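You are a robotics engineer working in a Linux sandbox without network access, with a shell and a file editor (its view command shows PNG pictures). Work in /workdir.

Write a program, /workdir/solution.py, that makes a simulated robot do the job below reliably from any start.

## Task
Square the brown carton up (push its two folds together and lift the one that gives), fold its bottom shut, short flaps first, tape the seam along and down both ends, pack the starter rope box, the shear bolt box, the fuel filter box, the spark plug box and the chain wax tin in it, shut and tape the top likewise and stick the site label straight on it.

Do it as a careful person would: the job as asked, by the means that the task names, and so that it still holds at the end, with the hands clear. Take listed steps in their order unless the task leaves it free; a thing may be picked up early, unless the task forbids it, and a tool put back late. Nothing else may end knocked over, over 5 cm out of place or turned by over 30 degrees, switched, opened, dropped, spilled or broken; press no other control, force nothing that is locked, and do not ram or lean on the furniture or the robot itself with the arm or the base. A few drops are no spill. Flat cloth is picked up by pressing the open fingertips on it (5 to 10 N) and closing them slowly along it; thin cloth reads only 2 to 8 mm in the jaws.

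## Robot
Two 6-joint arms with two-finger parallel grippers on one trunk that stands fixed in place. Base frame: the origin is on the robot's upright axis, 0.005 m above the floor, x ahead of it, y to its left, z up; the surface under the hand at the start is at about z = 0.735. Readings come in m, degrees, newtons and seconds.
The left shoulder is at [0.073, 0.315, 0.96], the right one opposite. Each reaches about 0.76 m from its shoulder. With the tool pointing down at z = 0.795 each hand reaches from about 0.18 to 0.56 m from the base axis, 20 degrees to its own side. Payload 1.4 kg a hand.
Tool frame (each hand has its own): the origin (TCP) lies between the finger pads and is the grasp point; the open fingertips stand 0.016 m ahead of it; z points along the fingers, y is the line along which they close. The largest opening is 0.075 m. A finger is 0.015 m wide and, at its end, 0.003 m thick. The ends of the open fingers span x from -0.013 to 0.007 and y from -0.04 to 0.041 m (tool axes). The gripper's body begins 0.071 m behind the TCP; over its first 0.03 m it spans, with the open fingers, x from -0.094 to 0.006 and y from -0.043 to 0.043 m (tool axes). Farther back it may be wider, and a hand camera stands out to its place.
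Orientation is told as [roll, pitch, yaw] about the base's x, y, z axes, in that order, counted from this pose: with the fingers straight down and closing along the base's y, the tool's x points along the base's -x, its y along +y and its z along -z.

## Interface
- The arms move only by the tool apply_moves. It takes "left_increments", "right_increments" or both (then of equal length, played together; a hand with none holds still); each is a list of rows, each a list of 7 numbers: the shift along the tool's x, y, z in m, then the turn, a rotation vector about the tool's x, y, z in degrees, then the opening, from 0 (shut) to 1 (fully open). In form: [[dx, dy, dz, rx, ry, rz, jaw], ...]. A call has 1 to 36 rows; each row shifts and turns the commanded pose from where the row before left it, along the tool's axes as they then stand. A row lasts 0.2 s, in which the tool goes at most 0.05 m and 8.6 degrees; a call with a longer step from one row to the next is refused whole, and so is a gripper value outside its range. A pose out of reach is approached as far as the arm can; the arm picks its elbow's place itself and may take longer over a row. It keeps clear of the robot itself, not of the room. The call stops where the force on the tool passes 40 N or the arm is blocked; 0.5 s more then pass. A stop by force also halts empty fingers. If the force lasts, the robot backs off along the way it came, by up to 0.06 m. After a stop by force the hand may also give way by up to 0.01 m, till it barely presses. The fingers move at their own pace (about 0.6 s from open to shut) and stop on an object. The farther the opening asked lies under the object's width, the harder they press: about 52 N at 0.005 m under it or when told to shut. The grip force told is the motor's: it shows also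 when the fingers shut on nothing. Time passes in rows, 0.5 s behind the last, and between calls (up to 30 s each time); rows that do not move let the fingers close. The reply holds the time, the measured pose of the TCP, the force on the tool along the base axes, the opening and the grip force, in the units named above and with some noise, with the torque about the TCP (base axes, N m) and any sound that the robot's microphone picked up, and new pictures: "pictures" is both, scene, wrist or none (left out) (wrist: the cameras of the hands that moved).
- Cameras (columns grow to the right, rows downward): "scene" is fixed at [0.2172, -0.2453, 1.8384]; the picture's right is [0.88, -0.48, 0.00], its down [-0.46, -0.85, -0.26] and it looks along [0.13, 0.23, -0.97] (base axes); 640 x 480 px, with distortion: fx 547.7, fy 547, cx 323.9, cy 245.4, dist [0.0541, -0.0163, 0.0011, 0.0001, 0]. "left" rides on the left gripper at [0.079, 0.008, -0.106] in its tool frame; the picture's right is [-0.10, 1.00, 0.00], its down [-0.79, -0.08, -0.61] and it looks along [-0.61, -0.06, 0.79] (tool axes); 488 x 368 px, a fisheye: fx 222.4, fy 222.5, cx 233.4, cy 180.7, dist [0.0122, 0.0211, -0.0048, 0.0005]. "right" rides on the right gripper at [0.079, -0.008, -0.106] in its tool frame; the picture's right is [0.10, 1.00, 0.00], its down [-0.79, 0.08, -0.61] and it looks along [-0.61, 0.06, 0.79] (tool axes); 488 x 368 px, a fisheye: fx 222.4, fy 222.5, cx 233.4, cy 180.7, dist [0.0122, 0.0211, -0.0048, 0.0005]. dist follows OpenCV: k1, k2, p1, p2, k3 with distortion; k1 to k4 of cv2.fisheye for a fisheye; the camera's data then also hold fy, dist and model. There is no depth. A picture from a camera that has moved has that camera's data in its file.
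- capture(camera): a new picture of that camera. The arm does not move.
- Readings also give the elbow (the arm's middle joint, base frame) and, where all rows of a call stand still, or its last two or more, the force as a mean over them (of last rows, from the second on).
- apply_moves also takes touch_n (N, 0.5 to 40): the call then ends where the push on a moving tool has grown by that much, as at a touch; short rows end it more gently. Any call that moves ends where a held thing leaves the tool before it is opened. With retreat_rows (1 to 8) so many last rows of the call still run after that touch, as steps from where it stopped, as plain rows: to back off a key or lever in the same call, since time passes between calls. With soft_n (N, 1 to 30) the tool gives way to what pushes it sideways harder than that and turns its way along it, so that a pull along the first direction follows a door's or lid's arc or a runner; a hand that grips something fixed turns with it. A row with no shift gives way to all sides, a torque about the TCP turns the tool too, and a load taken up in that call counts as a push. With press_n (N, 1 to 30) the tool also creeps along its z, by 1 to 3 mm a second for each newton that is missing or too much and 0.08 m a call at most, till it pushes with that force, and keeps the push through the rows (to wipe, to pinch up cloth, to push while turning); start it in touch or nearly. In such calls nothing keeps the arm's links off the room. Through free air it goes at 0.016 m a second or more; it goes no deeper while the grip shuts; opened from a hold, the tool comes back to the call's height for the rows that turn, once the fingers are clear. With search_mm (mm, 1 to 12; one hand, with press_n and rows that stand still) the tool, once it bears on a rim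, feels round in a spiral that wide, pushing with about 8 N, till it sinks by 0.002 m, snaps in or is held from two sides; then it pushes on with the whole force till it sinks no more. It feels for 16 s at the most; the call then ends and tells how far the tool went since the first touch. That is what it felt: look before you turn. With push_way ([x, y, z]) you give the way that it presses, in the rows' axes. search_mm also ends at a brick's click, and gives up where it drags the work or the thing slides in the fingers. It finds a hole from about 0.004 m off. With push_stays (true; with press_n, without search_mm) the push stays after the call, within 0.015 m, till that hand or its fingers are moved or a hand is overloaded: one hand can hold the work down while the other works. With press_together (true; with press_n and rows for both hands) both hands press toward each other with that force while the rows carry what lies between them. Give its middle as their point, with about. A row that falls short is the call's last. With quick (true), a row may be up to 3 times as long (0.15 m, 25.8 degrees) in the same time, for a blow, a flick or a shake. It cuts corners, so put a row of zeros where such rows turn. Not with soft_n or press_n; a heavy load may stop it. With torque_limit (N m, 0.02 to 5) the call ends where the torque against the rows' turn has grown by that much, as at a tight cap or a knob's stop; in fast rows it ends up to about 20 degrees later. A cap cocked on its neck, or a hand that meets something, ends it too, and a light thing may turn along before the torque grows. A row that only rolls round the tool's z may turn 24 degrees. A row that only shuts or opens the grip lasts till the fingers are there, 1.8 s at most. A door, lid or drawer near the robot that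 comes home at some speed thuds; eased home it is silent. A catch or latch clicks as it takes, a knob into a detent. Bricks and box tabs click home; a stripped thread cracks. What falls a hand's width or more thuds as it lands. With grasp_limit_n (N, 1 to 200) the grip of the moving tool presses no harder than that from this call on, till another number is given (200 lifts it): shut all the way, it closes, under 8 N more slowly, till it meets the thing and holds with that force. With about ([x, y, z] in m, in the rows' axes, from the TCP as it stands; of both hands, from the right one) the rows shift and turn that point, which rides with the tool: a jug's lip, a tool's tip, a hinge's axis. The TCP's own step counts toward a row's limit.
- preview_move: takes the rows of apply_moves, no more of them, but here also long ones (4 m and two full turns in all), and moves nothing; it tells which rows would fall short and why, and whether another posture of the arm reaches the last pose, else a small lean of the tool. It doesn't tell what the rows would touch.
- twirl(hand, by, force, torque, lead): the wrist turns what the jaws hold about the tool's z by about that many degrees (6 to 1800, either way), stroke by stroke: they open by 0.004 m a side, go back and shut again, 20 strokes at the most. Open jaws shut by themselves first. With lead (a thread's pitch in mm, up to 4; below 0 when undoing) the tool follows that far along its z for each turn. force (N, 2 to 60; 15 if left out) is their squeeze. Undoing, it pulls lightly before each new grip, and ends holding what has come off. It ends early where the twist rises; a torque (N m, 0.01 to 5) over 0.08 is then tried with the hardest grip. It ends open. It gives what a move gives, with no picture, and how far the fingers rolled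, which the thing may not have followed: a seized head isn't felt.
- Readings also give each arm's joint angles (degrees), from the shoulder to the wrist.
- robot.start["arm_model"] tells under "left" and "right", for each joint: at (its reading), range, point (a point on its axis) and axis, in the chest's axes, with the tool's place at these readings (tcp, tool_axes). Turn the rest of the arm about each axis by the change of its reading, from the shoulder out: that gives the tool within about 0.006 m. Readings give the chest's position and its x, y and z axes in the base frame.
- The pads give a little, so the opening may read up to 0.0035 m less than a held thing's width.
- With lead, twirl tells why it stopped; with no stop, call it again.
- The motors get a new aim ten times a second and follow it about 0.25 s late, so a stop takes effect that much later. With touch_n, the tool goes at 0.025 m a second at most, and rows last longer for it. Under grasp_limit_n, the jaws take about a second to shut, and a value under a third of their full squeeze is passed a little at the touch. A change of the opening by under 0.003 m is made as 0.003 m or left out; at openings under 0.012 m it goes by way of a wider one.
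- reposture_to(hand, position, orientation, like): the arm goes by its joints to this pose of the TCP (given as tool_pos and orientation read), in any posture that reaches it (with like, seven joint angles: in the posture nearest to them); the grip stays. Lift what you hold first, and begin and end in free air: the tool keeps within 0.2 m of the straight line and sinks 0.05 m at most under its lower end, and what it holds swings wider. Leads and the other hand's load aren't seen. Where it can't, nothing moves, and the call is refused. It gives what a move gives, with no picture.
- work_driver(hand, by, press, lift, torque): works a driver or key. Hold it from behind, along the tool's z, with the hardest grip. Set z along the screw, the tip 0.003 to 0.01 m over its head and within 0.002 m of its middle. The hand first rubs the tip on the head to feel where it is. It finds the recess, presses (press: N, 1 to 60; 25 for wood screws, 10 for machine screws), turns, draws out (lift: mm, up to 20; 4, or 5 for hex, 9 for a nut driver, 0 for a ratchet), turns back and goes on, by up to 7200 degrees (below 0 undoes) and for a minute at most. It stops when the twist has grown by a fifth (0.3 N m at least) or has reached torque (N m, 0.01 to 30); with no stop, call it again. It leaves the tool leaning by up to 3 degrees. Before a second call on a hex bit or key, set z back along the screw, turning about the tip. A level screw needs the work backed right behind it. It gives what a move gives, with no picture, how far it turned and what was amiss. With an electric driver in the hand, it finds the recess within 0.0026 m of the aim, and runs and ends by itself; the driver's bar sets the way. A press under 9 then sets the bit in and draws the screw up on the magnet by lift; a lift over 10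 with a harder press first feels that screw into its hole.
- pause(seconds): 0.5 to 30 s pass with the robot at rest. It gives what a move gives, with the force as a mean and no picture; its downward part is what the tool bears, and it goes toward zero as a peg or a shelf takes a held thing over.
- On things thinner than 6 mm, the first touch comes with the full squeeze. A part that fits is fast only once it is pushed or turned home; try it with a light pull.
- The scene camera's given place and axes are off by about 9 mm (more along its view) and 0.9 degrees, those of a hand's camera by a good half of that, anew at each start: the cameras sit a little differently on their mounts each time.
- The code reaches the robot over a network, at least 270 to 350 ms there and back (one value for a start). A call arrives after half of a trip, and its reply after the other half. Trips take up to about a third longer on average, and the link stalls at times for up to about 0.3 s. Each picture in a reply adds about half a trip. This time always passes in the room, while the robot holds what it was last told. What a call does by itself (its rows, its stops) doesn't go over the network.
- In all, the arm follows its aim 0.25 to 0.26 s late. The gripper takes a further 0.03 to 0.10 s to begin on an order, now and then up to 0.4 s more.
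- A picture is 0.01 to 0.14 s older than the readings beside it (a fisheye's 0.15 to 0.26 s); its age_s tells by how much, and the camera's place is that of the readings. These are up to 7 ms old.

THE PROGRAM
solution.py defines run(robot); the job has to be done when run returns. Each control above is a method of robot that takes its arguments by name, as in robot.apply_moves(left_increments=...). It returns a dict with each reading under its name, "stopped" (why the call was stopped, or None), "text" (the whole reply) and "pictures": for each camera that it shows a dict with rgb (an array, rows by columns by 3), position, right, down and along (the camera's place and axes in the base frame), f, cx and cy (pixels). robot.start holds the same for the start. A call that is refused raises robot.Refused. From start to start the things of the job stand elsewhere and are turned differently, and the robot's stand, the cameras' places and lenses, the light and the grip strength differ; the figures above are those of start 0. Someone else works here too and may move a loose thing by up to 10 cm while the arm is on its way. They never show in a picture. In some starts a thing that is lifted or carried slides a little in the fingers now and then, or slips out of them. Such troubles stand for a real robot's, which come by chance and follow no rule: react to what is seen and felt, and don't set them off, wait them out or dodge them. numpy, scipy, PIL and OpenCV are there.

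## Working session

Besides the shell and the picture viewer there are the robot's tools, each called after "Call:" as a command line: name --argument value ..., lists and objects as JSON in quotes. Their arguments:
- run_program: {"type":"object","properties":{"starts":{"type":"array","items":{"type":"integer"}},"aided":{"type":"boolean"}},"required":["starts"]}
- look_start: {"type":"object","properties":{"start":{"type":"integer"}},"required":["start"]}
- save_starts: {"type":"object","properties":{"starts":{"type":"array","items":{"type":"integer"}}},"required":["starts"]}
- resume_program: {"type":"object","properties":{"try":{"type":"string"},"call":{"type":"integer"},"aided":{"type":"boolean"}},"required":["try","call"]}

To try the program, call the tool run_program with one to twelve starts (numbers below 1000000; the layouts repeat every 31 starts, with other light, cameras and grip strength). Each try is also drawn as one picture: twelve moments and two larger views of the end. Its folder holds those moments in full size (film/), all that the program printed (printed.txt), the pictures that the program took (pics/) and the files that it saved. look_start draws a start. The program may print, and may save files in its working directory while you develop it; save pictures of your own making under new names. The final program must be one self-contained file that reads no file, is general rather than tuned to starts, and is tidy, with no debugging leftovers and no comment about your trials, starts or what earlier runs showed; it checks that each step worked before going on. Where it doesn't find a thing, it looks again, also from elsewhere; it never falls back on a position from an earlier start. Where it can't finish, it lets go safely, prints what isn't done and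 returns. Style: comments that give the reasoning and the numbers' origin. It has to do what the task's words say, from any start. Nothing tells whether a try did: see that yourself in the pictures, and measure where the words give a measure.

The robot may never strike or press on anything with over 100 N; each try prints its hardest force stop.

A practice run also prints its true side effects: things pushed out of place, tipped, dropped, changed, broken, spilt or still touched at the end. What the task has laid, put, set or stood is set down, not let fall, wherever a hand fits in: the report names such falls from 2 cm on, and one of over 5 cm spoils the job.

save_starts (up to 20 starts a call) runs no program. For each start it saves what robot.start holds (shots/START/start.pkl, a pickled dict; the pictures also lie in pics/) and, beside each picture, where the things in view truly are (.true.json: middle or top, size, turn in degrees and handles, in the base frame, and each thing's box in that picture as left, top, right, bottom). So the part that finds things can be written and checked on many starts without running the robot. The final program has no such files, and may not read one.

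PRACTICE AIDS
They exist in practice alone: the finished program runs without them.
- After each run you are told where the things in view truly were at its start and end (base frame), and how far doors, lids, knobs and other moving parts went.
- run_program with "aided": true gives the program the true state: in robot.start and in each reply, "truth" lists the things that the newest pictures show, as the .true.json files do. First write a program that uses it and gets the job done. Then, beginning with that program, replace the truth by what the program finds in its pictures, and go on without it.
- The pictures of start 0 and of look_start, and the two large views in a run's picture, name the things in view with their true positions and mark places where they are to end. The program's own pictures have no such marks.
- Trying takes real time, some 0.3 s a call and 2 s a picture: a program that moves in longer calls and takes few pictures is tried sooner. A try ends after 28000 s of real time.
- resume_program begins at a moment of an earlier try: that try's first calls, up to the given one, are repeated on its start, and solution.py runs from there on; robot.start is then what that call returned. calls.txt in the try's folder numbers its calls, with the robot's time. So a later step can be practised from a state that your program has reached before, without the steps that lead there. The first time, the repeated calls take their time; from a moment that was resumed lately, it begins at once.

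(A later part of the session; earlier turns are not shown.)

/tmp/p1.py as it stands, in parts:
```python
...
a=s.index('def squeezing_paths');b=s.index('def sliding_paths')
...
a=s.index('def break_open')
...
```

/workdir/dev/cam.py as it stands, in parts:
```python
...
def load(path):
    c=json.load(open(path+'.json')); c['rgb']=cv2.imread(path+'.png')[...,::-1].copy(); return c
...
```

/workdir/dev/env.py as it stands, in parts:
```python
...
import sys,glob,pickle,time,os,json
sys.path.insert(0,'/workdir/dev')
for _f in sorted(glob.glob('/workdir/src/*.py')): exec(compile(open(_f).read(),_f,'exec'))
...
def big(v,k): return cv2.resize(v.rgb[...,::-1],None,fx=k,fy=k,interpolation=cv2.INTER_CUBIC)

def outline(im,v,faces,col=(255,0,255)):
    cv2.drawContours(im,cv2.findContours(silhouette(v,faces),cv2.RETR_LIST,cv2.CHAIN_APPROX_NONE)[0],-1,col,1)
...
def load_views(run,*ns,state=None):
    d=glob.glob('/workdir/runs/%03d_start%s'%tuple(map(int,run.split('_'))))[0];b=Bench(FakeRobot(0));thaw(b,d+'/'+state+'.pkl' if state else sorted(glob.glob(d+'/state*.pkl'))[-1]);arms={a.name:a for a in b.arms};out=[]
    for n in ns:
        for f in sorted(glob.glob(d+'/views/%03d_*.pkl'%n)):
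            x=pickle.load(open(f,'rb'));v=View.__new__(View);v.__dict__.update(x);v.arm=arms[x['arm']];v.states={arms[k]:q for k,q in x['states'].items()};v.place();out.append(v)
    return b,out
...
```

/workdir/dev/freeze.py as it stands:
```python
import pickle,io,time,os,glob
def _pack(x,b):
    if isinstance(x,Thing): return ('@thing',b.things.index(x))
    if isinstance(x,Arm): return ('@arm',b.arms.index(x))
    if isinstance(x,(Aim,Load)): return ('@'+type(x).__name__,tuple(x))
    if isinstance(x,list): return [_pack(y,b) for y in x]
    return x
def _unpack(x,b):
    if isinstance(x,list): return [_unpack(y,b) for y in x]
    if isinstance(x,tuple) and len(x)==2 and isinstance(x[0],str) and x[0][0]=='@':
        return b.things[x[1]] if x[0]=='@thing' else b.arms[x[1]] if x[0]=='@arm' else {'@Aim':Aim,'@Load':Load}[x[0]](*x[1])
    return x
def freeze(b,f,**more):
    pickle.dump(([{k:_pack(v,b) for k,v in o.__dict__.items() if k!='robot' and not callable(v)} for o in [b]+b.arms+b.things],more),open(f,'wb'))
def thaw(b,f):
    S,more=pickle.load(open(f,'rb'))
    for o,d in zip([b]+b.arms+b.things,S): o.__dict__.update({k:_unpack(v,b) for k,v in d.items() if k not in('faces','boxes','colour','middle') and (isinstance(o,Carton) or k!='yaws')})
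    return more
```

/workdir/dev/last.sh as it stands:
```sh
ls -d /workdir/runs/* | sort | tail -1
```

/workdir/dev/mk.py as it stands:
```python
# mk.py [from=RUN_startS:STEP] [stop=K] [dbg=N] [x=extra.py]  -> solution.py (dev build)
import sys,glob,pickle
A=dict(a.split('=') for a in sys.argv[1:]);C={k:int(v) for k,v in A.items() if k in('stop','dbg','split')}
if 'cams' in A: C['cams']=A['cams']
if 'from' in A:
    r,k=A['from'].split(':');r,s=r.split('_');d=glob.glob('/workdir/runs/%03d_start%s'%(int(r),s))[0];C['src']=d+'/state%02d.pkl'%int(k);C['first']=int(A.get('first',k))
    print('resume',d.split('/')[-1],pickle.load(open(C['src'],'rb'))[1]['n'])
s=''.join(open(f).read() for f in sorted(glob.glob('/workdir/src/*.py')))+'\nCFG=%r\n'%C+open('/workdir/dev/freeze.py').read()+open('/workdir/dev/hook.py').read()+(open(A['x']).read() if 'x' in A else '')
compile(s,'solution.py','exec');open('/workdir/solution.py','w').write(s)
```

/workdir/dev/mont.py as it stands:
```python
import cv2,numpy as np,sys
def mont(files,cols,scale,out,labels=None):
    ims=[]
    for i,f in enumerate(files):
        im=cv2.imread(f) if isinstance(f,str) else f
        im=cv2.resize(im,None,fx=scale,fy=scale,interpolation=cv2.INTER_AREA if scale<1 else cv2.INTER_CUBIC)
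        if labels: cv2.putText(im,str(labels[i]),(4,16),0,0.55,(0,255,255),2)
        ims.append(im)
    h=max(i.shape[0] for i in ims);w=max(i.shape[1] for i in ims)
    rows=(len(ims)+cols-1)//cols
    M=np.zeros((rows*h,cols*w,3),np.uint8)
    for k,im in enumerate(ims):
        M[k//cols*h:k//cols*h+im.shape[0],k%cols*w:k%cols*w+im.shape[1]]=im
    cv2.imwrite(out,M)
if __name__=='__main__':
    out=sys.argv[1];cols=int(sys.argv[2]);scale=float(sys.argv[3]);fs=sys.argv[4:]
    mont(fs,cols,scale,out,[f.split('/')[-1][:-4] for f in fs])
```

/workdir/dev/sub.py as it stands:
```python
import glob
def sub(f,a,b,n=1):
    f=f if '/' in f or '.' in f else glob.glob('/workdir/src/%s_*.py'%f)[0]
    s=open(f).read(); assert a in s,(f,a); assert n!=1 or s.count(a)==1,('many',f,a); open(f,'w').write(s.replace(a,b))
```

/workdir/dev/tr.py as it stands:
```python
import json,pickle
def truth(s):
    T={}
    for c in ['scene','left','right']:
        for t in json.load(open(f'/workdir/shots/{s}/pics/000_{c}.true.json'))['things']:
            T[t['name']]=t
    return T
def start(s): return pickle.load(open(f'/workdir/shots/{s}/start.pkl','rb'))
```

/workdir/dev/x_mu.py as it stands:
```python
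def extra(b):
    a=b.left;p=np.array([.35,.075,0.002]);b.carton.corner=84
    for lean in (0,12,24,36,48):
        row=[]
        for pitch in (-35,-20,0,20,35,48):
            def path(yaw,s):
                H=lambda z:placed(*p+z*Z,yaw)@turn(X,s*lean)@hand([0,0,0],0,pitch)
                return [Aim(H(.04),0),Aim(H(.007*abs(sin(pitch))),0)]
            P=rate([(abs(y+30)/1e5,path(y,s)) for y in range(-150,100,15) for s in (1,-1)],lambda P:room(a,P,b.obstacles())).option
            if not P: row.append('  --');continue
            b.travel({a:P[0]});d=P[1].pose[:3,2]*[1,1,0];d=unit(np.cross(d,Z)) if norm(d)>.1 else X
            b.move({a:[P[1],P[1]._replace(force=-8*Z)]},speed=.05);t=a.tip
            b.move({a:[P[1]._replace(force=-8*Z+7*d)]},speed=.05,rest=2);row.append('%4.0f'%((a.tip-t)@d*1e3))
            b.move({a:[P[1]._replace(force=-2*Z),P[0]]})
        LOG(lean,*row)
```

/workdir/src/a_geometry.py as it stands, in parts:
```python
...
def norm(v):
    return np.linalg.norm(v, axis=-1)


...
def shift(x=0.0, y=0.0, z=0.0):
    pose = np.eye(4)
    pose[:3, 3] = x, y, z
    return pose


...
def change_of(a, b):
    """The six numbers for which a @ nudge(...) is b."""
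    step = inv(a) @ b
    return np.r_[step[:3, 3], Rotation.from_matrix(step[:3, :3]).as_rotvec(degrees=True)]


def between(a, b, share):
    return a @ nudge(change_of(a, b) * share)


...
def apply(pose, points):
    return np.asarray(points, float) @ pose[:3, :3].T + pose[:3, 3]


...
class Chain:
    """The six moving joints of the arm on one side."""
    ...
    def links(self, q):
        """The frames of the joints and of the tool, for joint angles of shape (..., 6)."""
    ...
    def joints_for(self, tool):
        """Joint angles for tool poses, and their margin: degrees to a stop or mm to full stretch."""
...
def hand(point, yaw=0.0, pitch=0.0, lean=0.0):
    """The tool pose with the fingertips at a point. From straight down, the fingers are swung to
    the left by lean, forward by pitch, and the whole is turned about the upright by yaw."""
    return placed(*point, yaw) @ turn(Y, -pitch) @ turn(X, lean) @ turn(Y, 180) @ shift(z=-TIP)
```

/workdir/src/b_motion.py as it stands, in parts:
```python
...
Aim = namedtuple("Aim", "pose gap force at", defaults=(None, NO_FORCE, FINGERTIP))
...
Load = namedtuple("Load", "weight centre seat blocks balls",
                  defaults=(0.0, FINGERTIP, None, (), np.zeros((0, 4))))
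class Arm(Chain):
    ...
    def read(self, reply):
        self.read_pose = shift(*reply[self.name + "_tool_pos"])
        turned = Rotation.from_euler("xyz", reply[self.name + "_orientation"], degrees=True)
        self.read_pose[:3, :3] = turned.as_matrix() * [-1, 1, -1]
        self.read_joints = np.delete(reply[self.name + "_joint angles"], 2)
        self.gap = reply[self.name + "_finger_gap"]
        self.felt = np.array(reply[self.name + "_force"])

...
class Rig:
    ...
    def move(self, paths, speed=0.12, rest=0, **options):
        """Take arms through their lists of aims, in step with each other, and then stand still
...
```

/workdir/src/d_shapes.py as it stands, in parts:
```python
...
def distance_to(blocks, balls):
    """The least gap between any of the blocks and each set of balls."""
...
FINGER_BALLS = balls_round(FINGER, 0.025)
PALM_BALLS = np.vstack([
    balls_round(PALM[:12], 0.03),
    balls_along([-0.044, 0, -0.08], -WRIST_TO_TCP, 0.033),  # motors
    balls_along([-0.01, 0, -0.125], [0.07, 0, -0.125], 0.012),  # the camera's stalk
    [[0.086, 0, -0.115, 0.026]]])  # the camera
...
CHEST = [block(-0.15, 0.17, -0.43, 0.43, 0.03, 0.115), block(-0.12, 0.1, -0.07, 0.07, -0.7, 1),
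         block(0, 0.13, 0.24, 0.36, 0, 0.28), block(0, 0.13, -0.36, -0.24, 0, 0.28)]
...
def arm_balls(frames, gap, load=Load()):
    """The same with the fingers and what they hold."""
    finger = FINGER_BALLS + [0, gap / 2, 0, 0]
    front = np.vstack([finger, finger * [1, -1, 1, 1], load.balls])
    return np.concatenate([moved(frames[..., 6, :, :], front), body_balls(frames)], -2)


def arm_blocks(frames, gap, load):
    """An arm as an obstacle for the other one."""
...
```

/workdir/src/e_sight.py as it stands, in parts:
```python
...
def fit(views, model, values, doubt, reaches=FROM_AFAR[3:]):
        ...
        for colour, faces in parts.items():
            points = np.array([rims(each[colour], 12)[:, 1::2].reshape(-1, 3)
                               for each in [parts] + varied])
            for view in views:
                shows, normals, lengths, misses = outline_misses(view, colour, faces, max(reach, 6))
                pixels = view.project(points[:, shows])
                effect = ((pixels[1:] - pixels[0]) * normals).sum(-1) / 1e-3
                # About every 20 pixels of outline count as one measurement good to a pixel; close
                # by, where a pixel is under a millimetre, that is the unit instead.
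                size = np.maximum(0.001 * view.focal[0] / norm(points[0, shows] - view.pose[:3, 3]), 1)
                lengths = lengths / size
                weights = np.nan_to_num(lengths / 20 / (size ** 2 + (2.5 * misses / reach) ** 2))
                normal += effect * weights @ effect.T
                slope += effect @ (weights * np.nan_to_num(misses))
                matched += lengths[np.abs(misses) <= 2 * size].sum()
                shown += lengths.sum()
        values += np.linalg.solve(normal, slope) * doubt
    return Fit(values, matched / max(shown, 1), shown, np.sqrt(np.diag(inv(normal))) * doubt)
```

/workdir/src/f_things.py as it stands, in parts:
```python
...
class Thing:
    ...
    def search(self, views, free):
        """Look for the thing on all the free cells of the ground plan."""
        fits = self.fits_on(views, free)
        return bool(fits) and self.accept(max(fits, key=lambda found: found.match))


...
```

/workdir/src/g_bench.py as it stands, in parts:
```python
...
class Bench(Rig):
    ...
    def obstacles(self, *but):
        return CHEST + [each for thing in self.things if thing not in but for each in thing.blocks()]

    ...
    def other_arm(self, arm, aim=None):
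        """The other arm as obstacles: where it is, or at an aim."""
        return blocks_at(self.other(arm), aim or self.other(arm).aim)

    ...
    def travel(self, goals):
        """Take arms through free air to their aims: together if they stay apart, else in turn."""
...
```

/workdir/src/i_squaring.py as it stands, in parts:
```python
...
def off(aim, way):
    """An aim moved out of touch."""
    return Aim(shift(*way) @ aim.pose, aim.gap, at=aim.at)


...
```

Call:
resume_program --try "046_start6" --call 71 --aided true

```text
start 6: the program ran to its end; ended at 407 s after 93 calls; force stops 0; side effects: none; picture: runs/051_start6/film.png
truly, at the start (base frame, m): brown carton middle [0.339, -0.128, 0.748], turned -89.0 degrees; starter rope box middle [0.447, 0.28, 0.758], turned 78.0 degrees; brown carton inside top [0.294, -0.128, 0.825], turned -89.0 degrees; shear bolt box middle [0.419, 0.166, 0.761], turned -9.0 degrees; fuel filter box middle [0.389, 0.079, 0.765], turned -55.0 degrees; spark plug box middle [0.301, 0.1, 0.759], turned -90.0 degrees; chain wax tin middle [0.166, -0.647, 0.764], turned -74.0 degrees; site label middle [0.542, -0.002, 0.821], turned -105.0 degrees; brown carton back wall middle [0.341, -0.277, 0.757], turned to 178.0 degrees (shut 90.0, open 0.0); brown carton back top flap middle [0.429, -0.276, 0.757], turned to 0.0 degrees (shut 90.0, open 0.0); brown carton back bottom flap middle [0.252, -0.278, 0.757], turned to 0.0 degrees (shut 90.0, open 0.0); brown carton front top flap middle [0.428, -0.127, 0.748], turned to 0.0 degrees (shut 90.0, open 0.0); brown carton left wall middle [0.339, -0.092, 0.754], turned to 2.0 degrees (shut 90.0, open 0.0); brown carton front bottom flap middle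 [0.25, -0.129, 0.748], turned to 0.0 degrees (shut 90.0, open 0.0); brown carton left top flap middle [0.423, -0.092, 0.754], turned to 0.0 degrees (shut 90.0, open 0.0); brown carton left bottom flap middle [0.254, -0.093, 0.754], turned to 0.0 degrees (shut 90.0, open 0.0)
truly, at the end (base frame, m): brown carton middle [0.344, -0.206, 0.748], turned -94.0 degrees; starter rope box middle [0.447, 0.28, 0.758], turned 78.0 degrees; shear bolt box middle [0.419, 0.166, 0.761], turned -9.0 degrees; fuel filter box middle [0.41, 0.371, 0.765], turned 12.0 degrees; spark plug box middle [0.531, 0.137, 0.759], turned -18.0 degrees; chain wax tin middle [0.166, -0.647, 0.764], turned -74.0 degrees; site label middle [0.542, -0.002, 0.821], turned -105.0 degrees; brown carton right wall middle [0.334, -0.342, 0.82], turned to 70.8 degrees (shut 90.0, open 0.0); brown carton back wall middle [0.341, -0.256, 0.893], turned to 109.2 degrees (shut 90.0, open 0.0); brown carton right top flap middle [0.419, -0.349, 0.82], turned to -0.1 degrees (shut 90.0, open 0.0); brown carton right bottom flap middle [0.25, -0.336, 0.82], turned to -0.1 degrees (shut 90.0, open 0.0); brown carton back top flap middle [0.429, -0.262, 0.893], turned to -0.1 degrees (shut 90.0, open 0.0); brown carton back bottom flap middle [0.252, -0.249, 0.893], turned to -0.0 degrees (shut 90.0, open 0.0); brown carton left wall middle [0.351, -0.12, 0.821], turned to 70.8 degrees (shut 90.0, open 0.0); red tape gun middle [0.303, -0.524, 0.775], turned -7.0 degrees; brown carton left bottom flap middle [0.266, -0.113, 0.822], turned to -0.7 degrees (shut 90.0, open 0.0)
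truly, parts that move: brown carton back wall turns from 90 (shut) to 0 (open) degrees: 178 at the start, 95.3 to 178 on the way, 109.2 at the end; brown carton back top flap turns from 90 (shut) to 0 (open) degrees: 0 at the start, -0.1 to 0 on the way, -0.1 at the end; brown carton back bottom flap turns from 90 (shut) to 0 (open) degrees: 0 at the start, 0 to 0 on the way, -0 at the end; brown carton front top flap turns from 90 (shut) to 0 (open) degrees: 0 at the start, 0 to 0 on the way, 0 at the end; brown carton left wall turns from 90 (shut) to 0 (open) degrees: 2 at the start, 2 to 84.7 on the way, 70.8 at the end; brown carton front bottom flap turns from 90 (shut) to 0 (open) degrees: 0 at the start, 0 to 1.1 on the way, 1.1 at the end; brown carton left top flap turns from 90 (shut) to 0 (open) degrees: 0 at the start, -0.1 to 0 on the way, -0.1 at the end; brown carton left bottom flap turns from 90 (shut) to 0 (open) degrees: 0 at the start, -1.2 to 0 on the way, -0.7 at the end
FAIL a move ended early (out of reach)
```

```bash
cd /workdir && cat $(dev/last.sh)/log.txt
```

```text
0   -0   -0    4    2    0    0
12   -1    1    2   -0    0   -1
24   -1    2   -0   -1   -1   -0
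  !! #162 {'left hand out of reach, approached as far as the arm can': "row 3 (row 3: the arm would meet the robot's body; short by 0.007 m and 2.0 degrees)"} |l e[-3  1 -4] 0d F[ 6  4 10] g0 |r e[0 0 0] 0d F[ 1  2 -1] g0
  FAILED #163 a move ended early (out of reach)
move:305 <- _mv:1746 <- extra:1798 <- run:1781
  > fail #164 t=407 |l e[-7  1 -5] 2d F[ 0  0 -1] g0 |r e[0 0 0] 0d F[ 0  1 -1] g0 lw=70 brown=[0.344, -0.206] -94
```

```bash
cd /workdir && python3 - <<'E'
import sys;sys.path.insert(0,'/workdir/dev')
from sub import sub
sub('dev/x_mu.py',"a=b.left;p=np.array([.35,.075,0.002]);b.carton.corner=84","""a=b.left;p=apply(b.carton.pose,[-.15,.04,.011]);R=Aim(hand(apply(b.carton.pose,[.02,.03,.012]),30,20,12),0)
    b.travel({b.right:off(R,.05*Z)});b.move({b.right:[R,R._replace(force=-12*Z)]},speed=.05)""")
sub('dev/x_mu.py',"b.obstacles())","b.obstacles(b.carton)+b.other_arm(a))-.005")
sub('dev/x_mu.py',"(0,12,24,36,48)","(12,24,36,48,0)")
sub('dev/x_mu.py',"(-35,-20,0,20,35,48)","(-30,0,20,35,48)")
sub('dev/x_mu.py',"abs(y+30)/1e5","abs(y+45)/2e4")
E
python3 dev/mk.py from=43_6:2 stop=2 x=dev/x_mu.py
cat > /tmp/t8.py <<'E'
exec(open('/workdir/dev/env.py').read())
b,vs=load_views('50_6',73,state='state03');ims=[]
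for v in vs:
    im=big(v,1);outline(im,v,apply(b.carton.pose,b.carton.faces));ims.append(cv2.resize(im[::-1,::-1],None,fx=1.6,fy=1.6))
mont(ims,2,1,'v/a.png',list('ab'))
E
python3 /tmp/t8.py
```

```text
resume 043_start6 38
```

Call:
resume_program --try "043_start6" --call 38 --aided true

```text
start 6: the program ran to its end; ended at 122 s after 5 calls; force stops 0; side effects: sp carton back is still touched; picture: runs/052_start6/film.png
truly, at the start (base frame, m): brown carton middle [0.339, -0.128, 0.748], turned -89.0 degrees; starter rope box middle [0.447, 0.28, 0.758], turned 78.0 degrees; brown carton inside top [0.294, -0.128, 0.825], turned -89.0 degrees; shear bolt box middle [0.419, 0.166, 0.761], turned -9.0 degrees; fuel filter box middle [0.389, 0.079, 0.765], turned -55.0 degrees; spark plug box middle [0.301, 0.1, 0.759], turned -90.0 degrees; chain wax tin middle [0.166, -0.647, 0.764], turned -74.0 degrees; site label middle [0.542, -0.002, 0.821], turned -105.0 degrees; brown carton back wall middle [0.341, -0.277, 0.757], turned to 178.0 degrees (shut 90.0, open 0.0); brown carton back top flap middle [0.429, -0.276, 0.757], turned to 0.0 degrees (shut 90.0, open 0.0); brown carton back bottom flap middle [0.252, -0.278, 0.757], turned to 0.0 degrees (shut 90.0, open 0.0); brown carton front top flap middle [0.428, -0.127, 0.748], turned to 0.0 degrees (shut 90.0, open 0.0); brown carton left wall middle [0.339, -0.092, 0.754], turned to 2.0 degrees (shut 90.0, open 0.0); brown carton front bottom flap middle [0.25, -0.129, 0.748], turned to 0.0 degrees (shut 90.0, open 0.0); brown carton left top flap middle [0.423, -0.092, 0.754], turned to 0.0 degrees (shut 90.0, open 0.0); brown carton left bottom flap middle [0.254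, -0.093, 0.754], turned to 0.0 degrees (shut 90.0, open 0.0)
truly, at the end (base frame, m): brown carton middle [0.339, -0.128, 0.748], turned -89.0 degrees; starter rope box middle [0.447, 0.28, 0.758], turned 78.0 degrees; brown carton inside top [0.294, -0.128, 0.825], turned -89.0 degrees; shear bolt box middle [0.419, 0.166, 0.761], turned -9.0 degrees; fuel filter box middle [0.41, 0.371, 0.765], turned 12.0 degrees; spark plug box middle [0.531, 0.137, 0.759], turned -18.0 degrees; chain wax tin middle [0.166, -0.647, 0.764], turned -74.0 degrees; site label middle [0.542, -0.002, 0.821], turned -105.0 degrees; brown carton back wall middle [0.341, -0.277, 0.757], turned to 178.0 degrees (shut 90.0, open 0.0); brown carton back top flap middle [0.429, -0.276, 0.757], turned to 0.0 degrees (shut 90.0, open 0.0); brown carton left wall middle [0.339, -0.092, 0.754], turned to 2.0 degrees (shut 90.0, open 0.0); brown carton left top flap middle [0.423, -0.092, 0.754], turned to 0.0 degrees (shut 90.0, open 0.0); brown carton back bottom flap middle [0.252, -0.278, 0.757], turned to 0.0 degrees (shut 90.0, open 0.0); brown carton front top flap middle [0.428, -0.127, 0.748], turned to 0.0 degrees (shut 90.0, open 0.0); brown carton left bottom flap middle [0.254, -0.093, 0.754], turned to 0.0 degrees (shut 90.0, open 0.0); brown carton front bottom flap middle [0.25, -0.129, 0.748], turned to 0.0 degrees (shut 90.0, open 0.0)
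truly, parts that move: brown carton back wall turns from 90 (shut) to 0 (open) degrees: 178 at the start, 178 to 178 on the way, 178 at the end; brown carton back top flap turns from 90 (shut) to 0 (open) degrees: 0 at the start, 0 to 0 on the way, 0 at the end; brown carton back bottom flap turns from 90 (shut) to 0 (open) degrees: 0 at the start, 0 to 0 on the way, 0 at the end; brown carton front top flap turns from 90 (shut) to 0 (open) degrees: 0 at the start, 0 to 0 on the way, 0 at the end; brown carton left wall turns from 90 (shut) to 0 (open) degrees: 2 at the start, 2 to 2 on the way, 2 at the end; brown carton front bottom flap turns from 90 (shut) to 0 (open) degrees: 0 at the start, 0 to 0 on the way, 0 at the end; brown carton left top flap turns from 90 (shut) to 0 (open) degrees: 0 at the start, 0 to 0 on the way, 0 at the end; brown carton left bottom flap turns from 90 (shut) to 0 (open) degrees: 0 at the start, 0 to 0 on the way, 0 at the end
FAIL a move ended early (out of reach)
```

```bash
cd /workdir && cat $(dev/last.sh)/log.txt
```

```text
  !! #41 {'left hand out of reach, approached as far as the arm can': 'row 26 (row 26: the arm would meet the other arm; short by 0.005 m and 3.0 degrees)'} |l e[-3 23  0] 16d F[-4  5  0] g0 |r e[-2  0  3] 0d F[ 0  1 16] g0
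  FAILED #42 a move ended early (out of reach)
move:305 <- _mv:1746 <- swing:343 <- travel:1145 <- extra:1797 <- run:1781
  > fail #43 t=122 |l e[0 0 0] 0d F[-1  0  0] g0 |r e[-2  0  3] 0d F[ 0  0 16] g0  brown=[0.339, -0.128] -89
```

View /workdir/v/a.png

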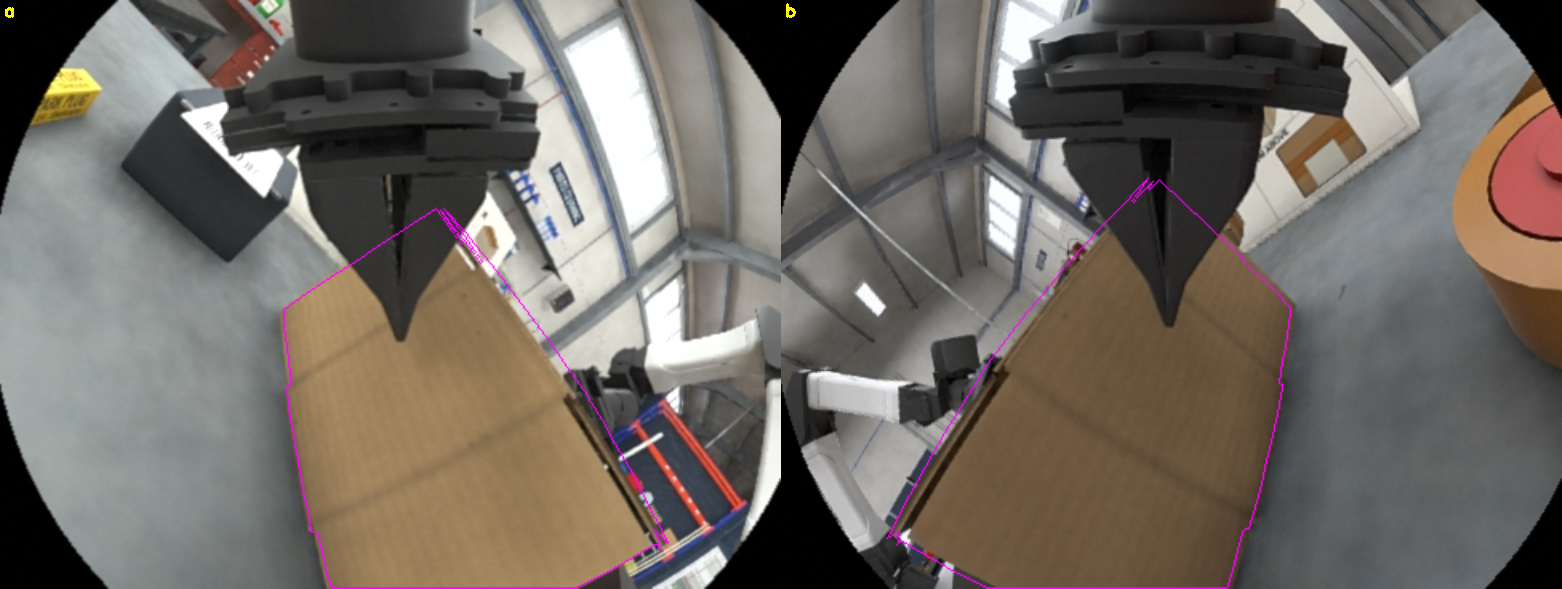

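```bash
cd /workdir && python3 - <<'E'
import sys;sys.path.insert(0,'/workdir/dev')
from sub import sub
sub('e','0.001 * view.focal[0]','0.0015 * view.focal[0]')
sub('e','under a millimetre, that','under 1.5 mm, that')
sub('dev/x_mu.py',"[.02,.03,.012]),30,20,12)","[.12,.03,.012]),0,20,0)")
s=open('dev/x_mu.py').read().replace('def extra(b):','def mu(b):').replace('p=apply(b.carton.pose,[-.15,.04,.011])','p=apply(b.carton.pose,[-.13,.04,.011])')
s+='''
def extra(b):
    rng=np.random.default_rng(1);a=b.right;out=[]
    for yaw,pitch in ((-75,45),(-20,15)):
      b.travel({a:Aim(hand([.42,-.3,.2],40,30,0),0),b.left:Aim(hand([.42,0,.17],yaw,pitch,0),0)});home=shift(z=-.74)@a.command;n=len(out)+110
      while len(out)<n:
        T=hand([rng.uniform(.28,.5),rng.uniform(0,.15),rng.uniform(.05,.35)],rng.uniform(-20,110),rng.uniform(0,70),rng.uniform(-20,40))
        P=np.array([between(home,T,s) for s in np.r_[0,np.linspace(.4,1,36)]]);q,m=a.joints_for(P)
        if m.min()<2 or distance_to(CHEST,arm_balls(a.links(q),0)).min()<0: continue
        r=b.robot.preview_move(right_increments=[[*change_of(x,y).tolist(),0] for x,y in zip(P,P[1:])]);out.append((P[1:],r['text'],b.left.read_joints))
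    pickle.dump(out,open('self.pkl','wb'))
    mu(b)
'''
open('dev/x_mu.py','w').write(s)
E
python3 dev/mk.py from=43_6:2 stop=2 x=dev/x_mu.py
```

```text
resume 043_start6 38
```

Call:
resume_program --try "043_start6" --call 38 --aided true

```text
start 6: the program ran to its end; ended at 435 s after 321 calls; force stops 0; side effects: sp carton back is still touched; picture: runs/053_start6/film.png
truly, at the start (base frame, m): brown carton middle [0.339, -0.128, 0.748], turned -89.0 degrees; starter rope box middle [0.447, 0.28, 0.758], turned 78.0 degrees; brown carton inside top [0.294, -0.128, 0.825], turned -89.0 degrees; shear bolt box middle [0.419, 0.166, 0.761], turned -9.0 degrees; fuel filter box middle [0.389, 0.079, 0.765], turned -55.0 degrees; spark plug box middle [0.301, 0.1, 0.759], turned -90.0 degrees; chain wax tin middle [0.166, -0.647, 0.764], turned -74.0 degrees; site label middle [0.542, -0.002, 0.821], turned -105.0 degrees; brown carton back wall middle [0.341, -0.277, 0.757], turned to 178.0 degrees (shut 90.0, open 0.0); brown carton back top flap middle [0.429, -0.276, 0.757], turned to 0.0 degrees (shut 90.0, open 0.0); brown carton back bottom flap middle [0.252, -0.278, 0.757], turned to 0.0 degrees (shut 90.0, open 0.0); brown carton front top flap middle [0.428, -0.127, 0.748], turned to 0.0 degrees (shut 90.0, open 0.0); brown carton left wall middle [0.339, -0.092, 0.754], turned to 2.0 degrees (shut 90.0, open 0.0); brown carton front bottom flap middle [0.25, -0.129, 0.748], turned to 0.0 degrees (shut 90.0, open 0.0); brown carton left top flap middle [0.423, -0.092, 0.754], turned to 0.0 degrees (shut 90.0, open 0.0); brown carton left bottom flap middle [0.254, -0.093, 0.754], turned to 0.0 degrees (shut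 90.0, open 0.0)
truly, at the end (base frame, m): brown carton middle [0.265, -0.164, 0.752], turned -63.0 degrees; starter rope box middle [0.447, 0.28, 0.758], turned 78.0 degrees; brown carton inside top [0.227, -0.186, 0.828], turned -63.0 degrees; shear bolt box middle [0.419, 0.166, 0.761], turned -9.0 degrees; fuel filter box middle [0.41, 0.371, 0.765], turned 12.0 degrees; spark plug box middle [0.531, 0.137, 0.759], turned -18.0 degrees; chain wax tin middle [0.166, -0.647, 0.764], turned -74.0 degrees; site label middle [0.542, -0.002, 0.821], turned -105.0 degrees; brown carton back wall middle [0.333, -0.298, 0.756], turned to 178.0 degrees (shut 90.0, open 0.0); brown carton left top flap middle [0.326, -0.095, 0.759], turned to 0.5 degrees (shut 90.0, open 0.0); brown carton back top flap middle [0.412, -0.258, 0.756], turned to 0.0 degrees (shut 90.0, open 0.0); brown carton front top flap middle [0.345, -0.124, 0.752], turned to -0.1 degrees (shut 90.0, open 0.0); brown carton back bottom flap middle [0.253, -0.338, 0.756], turned to 0.0 degrees (shut 90.0, open 0.0); brown carton left wall middle [0.25, -0.133, 0.76], turned to 2.0 degrees (shut 90.0, open 0.0); red tape gun middle [0.303, -0.524, 0.775], turned -7.0 degrees; label feeder middle [0.567, -0.009, 0.784], turned -105.0 degrees
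truly, parts that move: brown carton back wall turns from 90 (shut) to 0 (open) degrees: 178 at the start, 178 to 178 on the way, 178 at the end; brown carton back top flap turns from 90 (shut) to 0 (open) degrees: 0 at the start, 0 to 0 on the way, 0 at the end; brown carton back bottom flap turns from 90 (shut) to 0 (open) degrees: 0 at the start, 0 to 0 on the way, 0 at the end; brown carton front top flap turns from 90 (shut) to 0 (open) degrees: 0 at the start, -0.1 to 0.1 on the way, -0.1 at the end; brown carton left wall turns from 90 (shut) to 0 (open) degrees: 2 at the start, 2 to 2 on the way, 2 at the end; brown carton front bottom flap turns from 90 (shut) to 0 (open) degrees: 0 at the start, 0 to 0 on the way, -0 at the end; brown carton left top flap turns from 90 (shut) to 0 (open) degrees: 0 at the start, 0 to 0.5 on the way, 0.5 at the end; brown carton left bottom flap turns from 90 (shut) to 0 (open) degrees: 0 at the start, 0 to 0 on the way, 0 at the end
```

```bash
cd /workdir && cat $(dev/last.sh)/log.txt; cat > /tmp/t5.py <<'E'
exec(open('/workdir/dev/env.py').read());import re,collections
o=pickle.load(open(glob.glob('runs/053*/self.pkl')[0],'rb'));a=Chain(-1,.74);l=Chain(1,.74);out=[];free=[]
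nf=2*len(FINGER_BALLS);npm=nf+len(PALM_BALLS)
def part(i): return 'finger' if i<nf else 'cam' if i==npm-1 else {1:'palm',33:'motor',12:'stalk'}[round(PALM_BALLS[i-nf,3]*1e3)] if i<npm else 'wrist' if i<npm+3 else 'fore'
def D(q,ql):
    A,B=arm_balls(a.links(q),0),arm_balls(l.links(ql),0);d=norm(A[:,None,:3]-B[:,:3])-A[:,3:]-B[:,3];i,j=np.unravel_index(d.argmin(),d.shape)
    return round(d.min()*1e3),part(i),part(j),round(float(distance_to(arm_blocks(l.links(ql),0,Load()),A))*1e3)
for P,t,ql in o:
    m=re.search(r'rows? (\d+)',t);k=int(m[1])-1 if m else 36;q=a.joints_for(P)[0]
    if m: out.append(D(q[k],ql))
    if k: free.append(D(q[k-1],ql))
print(len(out),sorted(out)[::-1][:25]);print(sorted(free)[:8]);print(collections.Counter(tuple(sorted(x[1:3])) for x in out if x[0]>5))
E
python3 /tmp/t5.py
```

```text
12   20    8   20    5   46
24   22   24   13   18   50
36   28   10   12   32   31
48   --   29   26   32   32
0    9   45    3    2    1
== END #139 t=434
144 [(30, 'palm', 'palm', 21), (29, 'palm', 'finger', 17), (26, 'finger', 'palm', 27), (25, 'palm', 'wrist', 6), (24, 'palm', 'palm', 16), (21, 'finger', 'finger', 20), (20, 'palm', 'palm', 17), (19, 'palm', 'wrist', 0), (19, 'finger', 'cam', 7), (18, 'palm', 'palm', 10), (18, 'palm', 'finger', 8), (17, 'palm', 'finger', 9), (17, 'finger', 'finger', 12), (16, 'palm', 'wrist', 4), (16, 'palm', 'wrist', 3), (15, 'palm', 'palm', 8), (14, 'palm', 'palm', 12), (13, 'palm', 'palm', 2), (13, 'finger', 'palm', 3), (10, 'palm', 'wrist', -1), (10, 'palm', 'finger', 8), (9, 'wrist', 'palm', -4), (9, 'palm', 'palm', 6), (9, 'palm', 'motor', -3), (8, 'finger', 'stalk', -10)]
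[(-48, 'motor', 'cam', -49), (-36, 'motor', 'motor', -37), (-35, 'motor', 'motor', -33), (-30, 'motor', 'motor', -41), (-30, 'palm', 'motor', -34), (-29, 'finger', 'motor', -37), (-29, 'motor', 'finger', -33), (-29, 'motor', 'palm', -31)]
Counter({('palm', 'palm'): 12, ('finger', 'palm'): 10, ('palm', 'wrist'): 6, ('finger', 'finger'): 3, ('motor', 'palm'): 1, ('finger', 'stalk'): 1, ('finger', 'motor'): 1, ('cam', 'finger'): 1})
```

```bash
cd /workdir && ls && wc -l src/*
```

```text
dev
pics
runs
shots
solution.py
src
start0
v
  162 src/a_geometry.py
  189 src/b_motion.py
  172 src/c_cameras.py
  171 src/d_shapes.py
  173 src/e_sight.py
  130 src/f_things.py
  248 src/g_bench.py
  117 src/h_carrying.py
  190 src/i_squaring.py
  124 src/j_handling.py
   17 src/z_run.py
 1693 total
```

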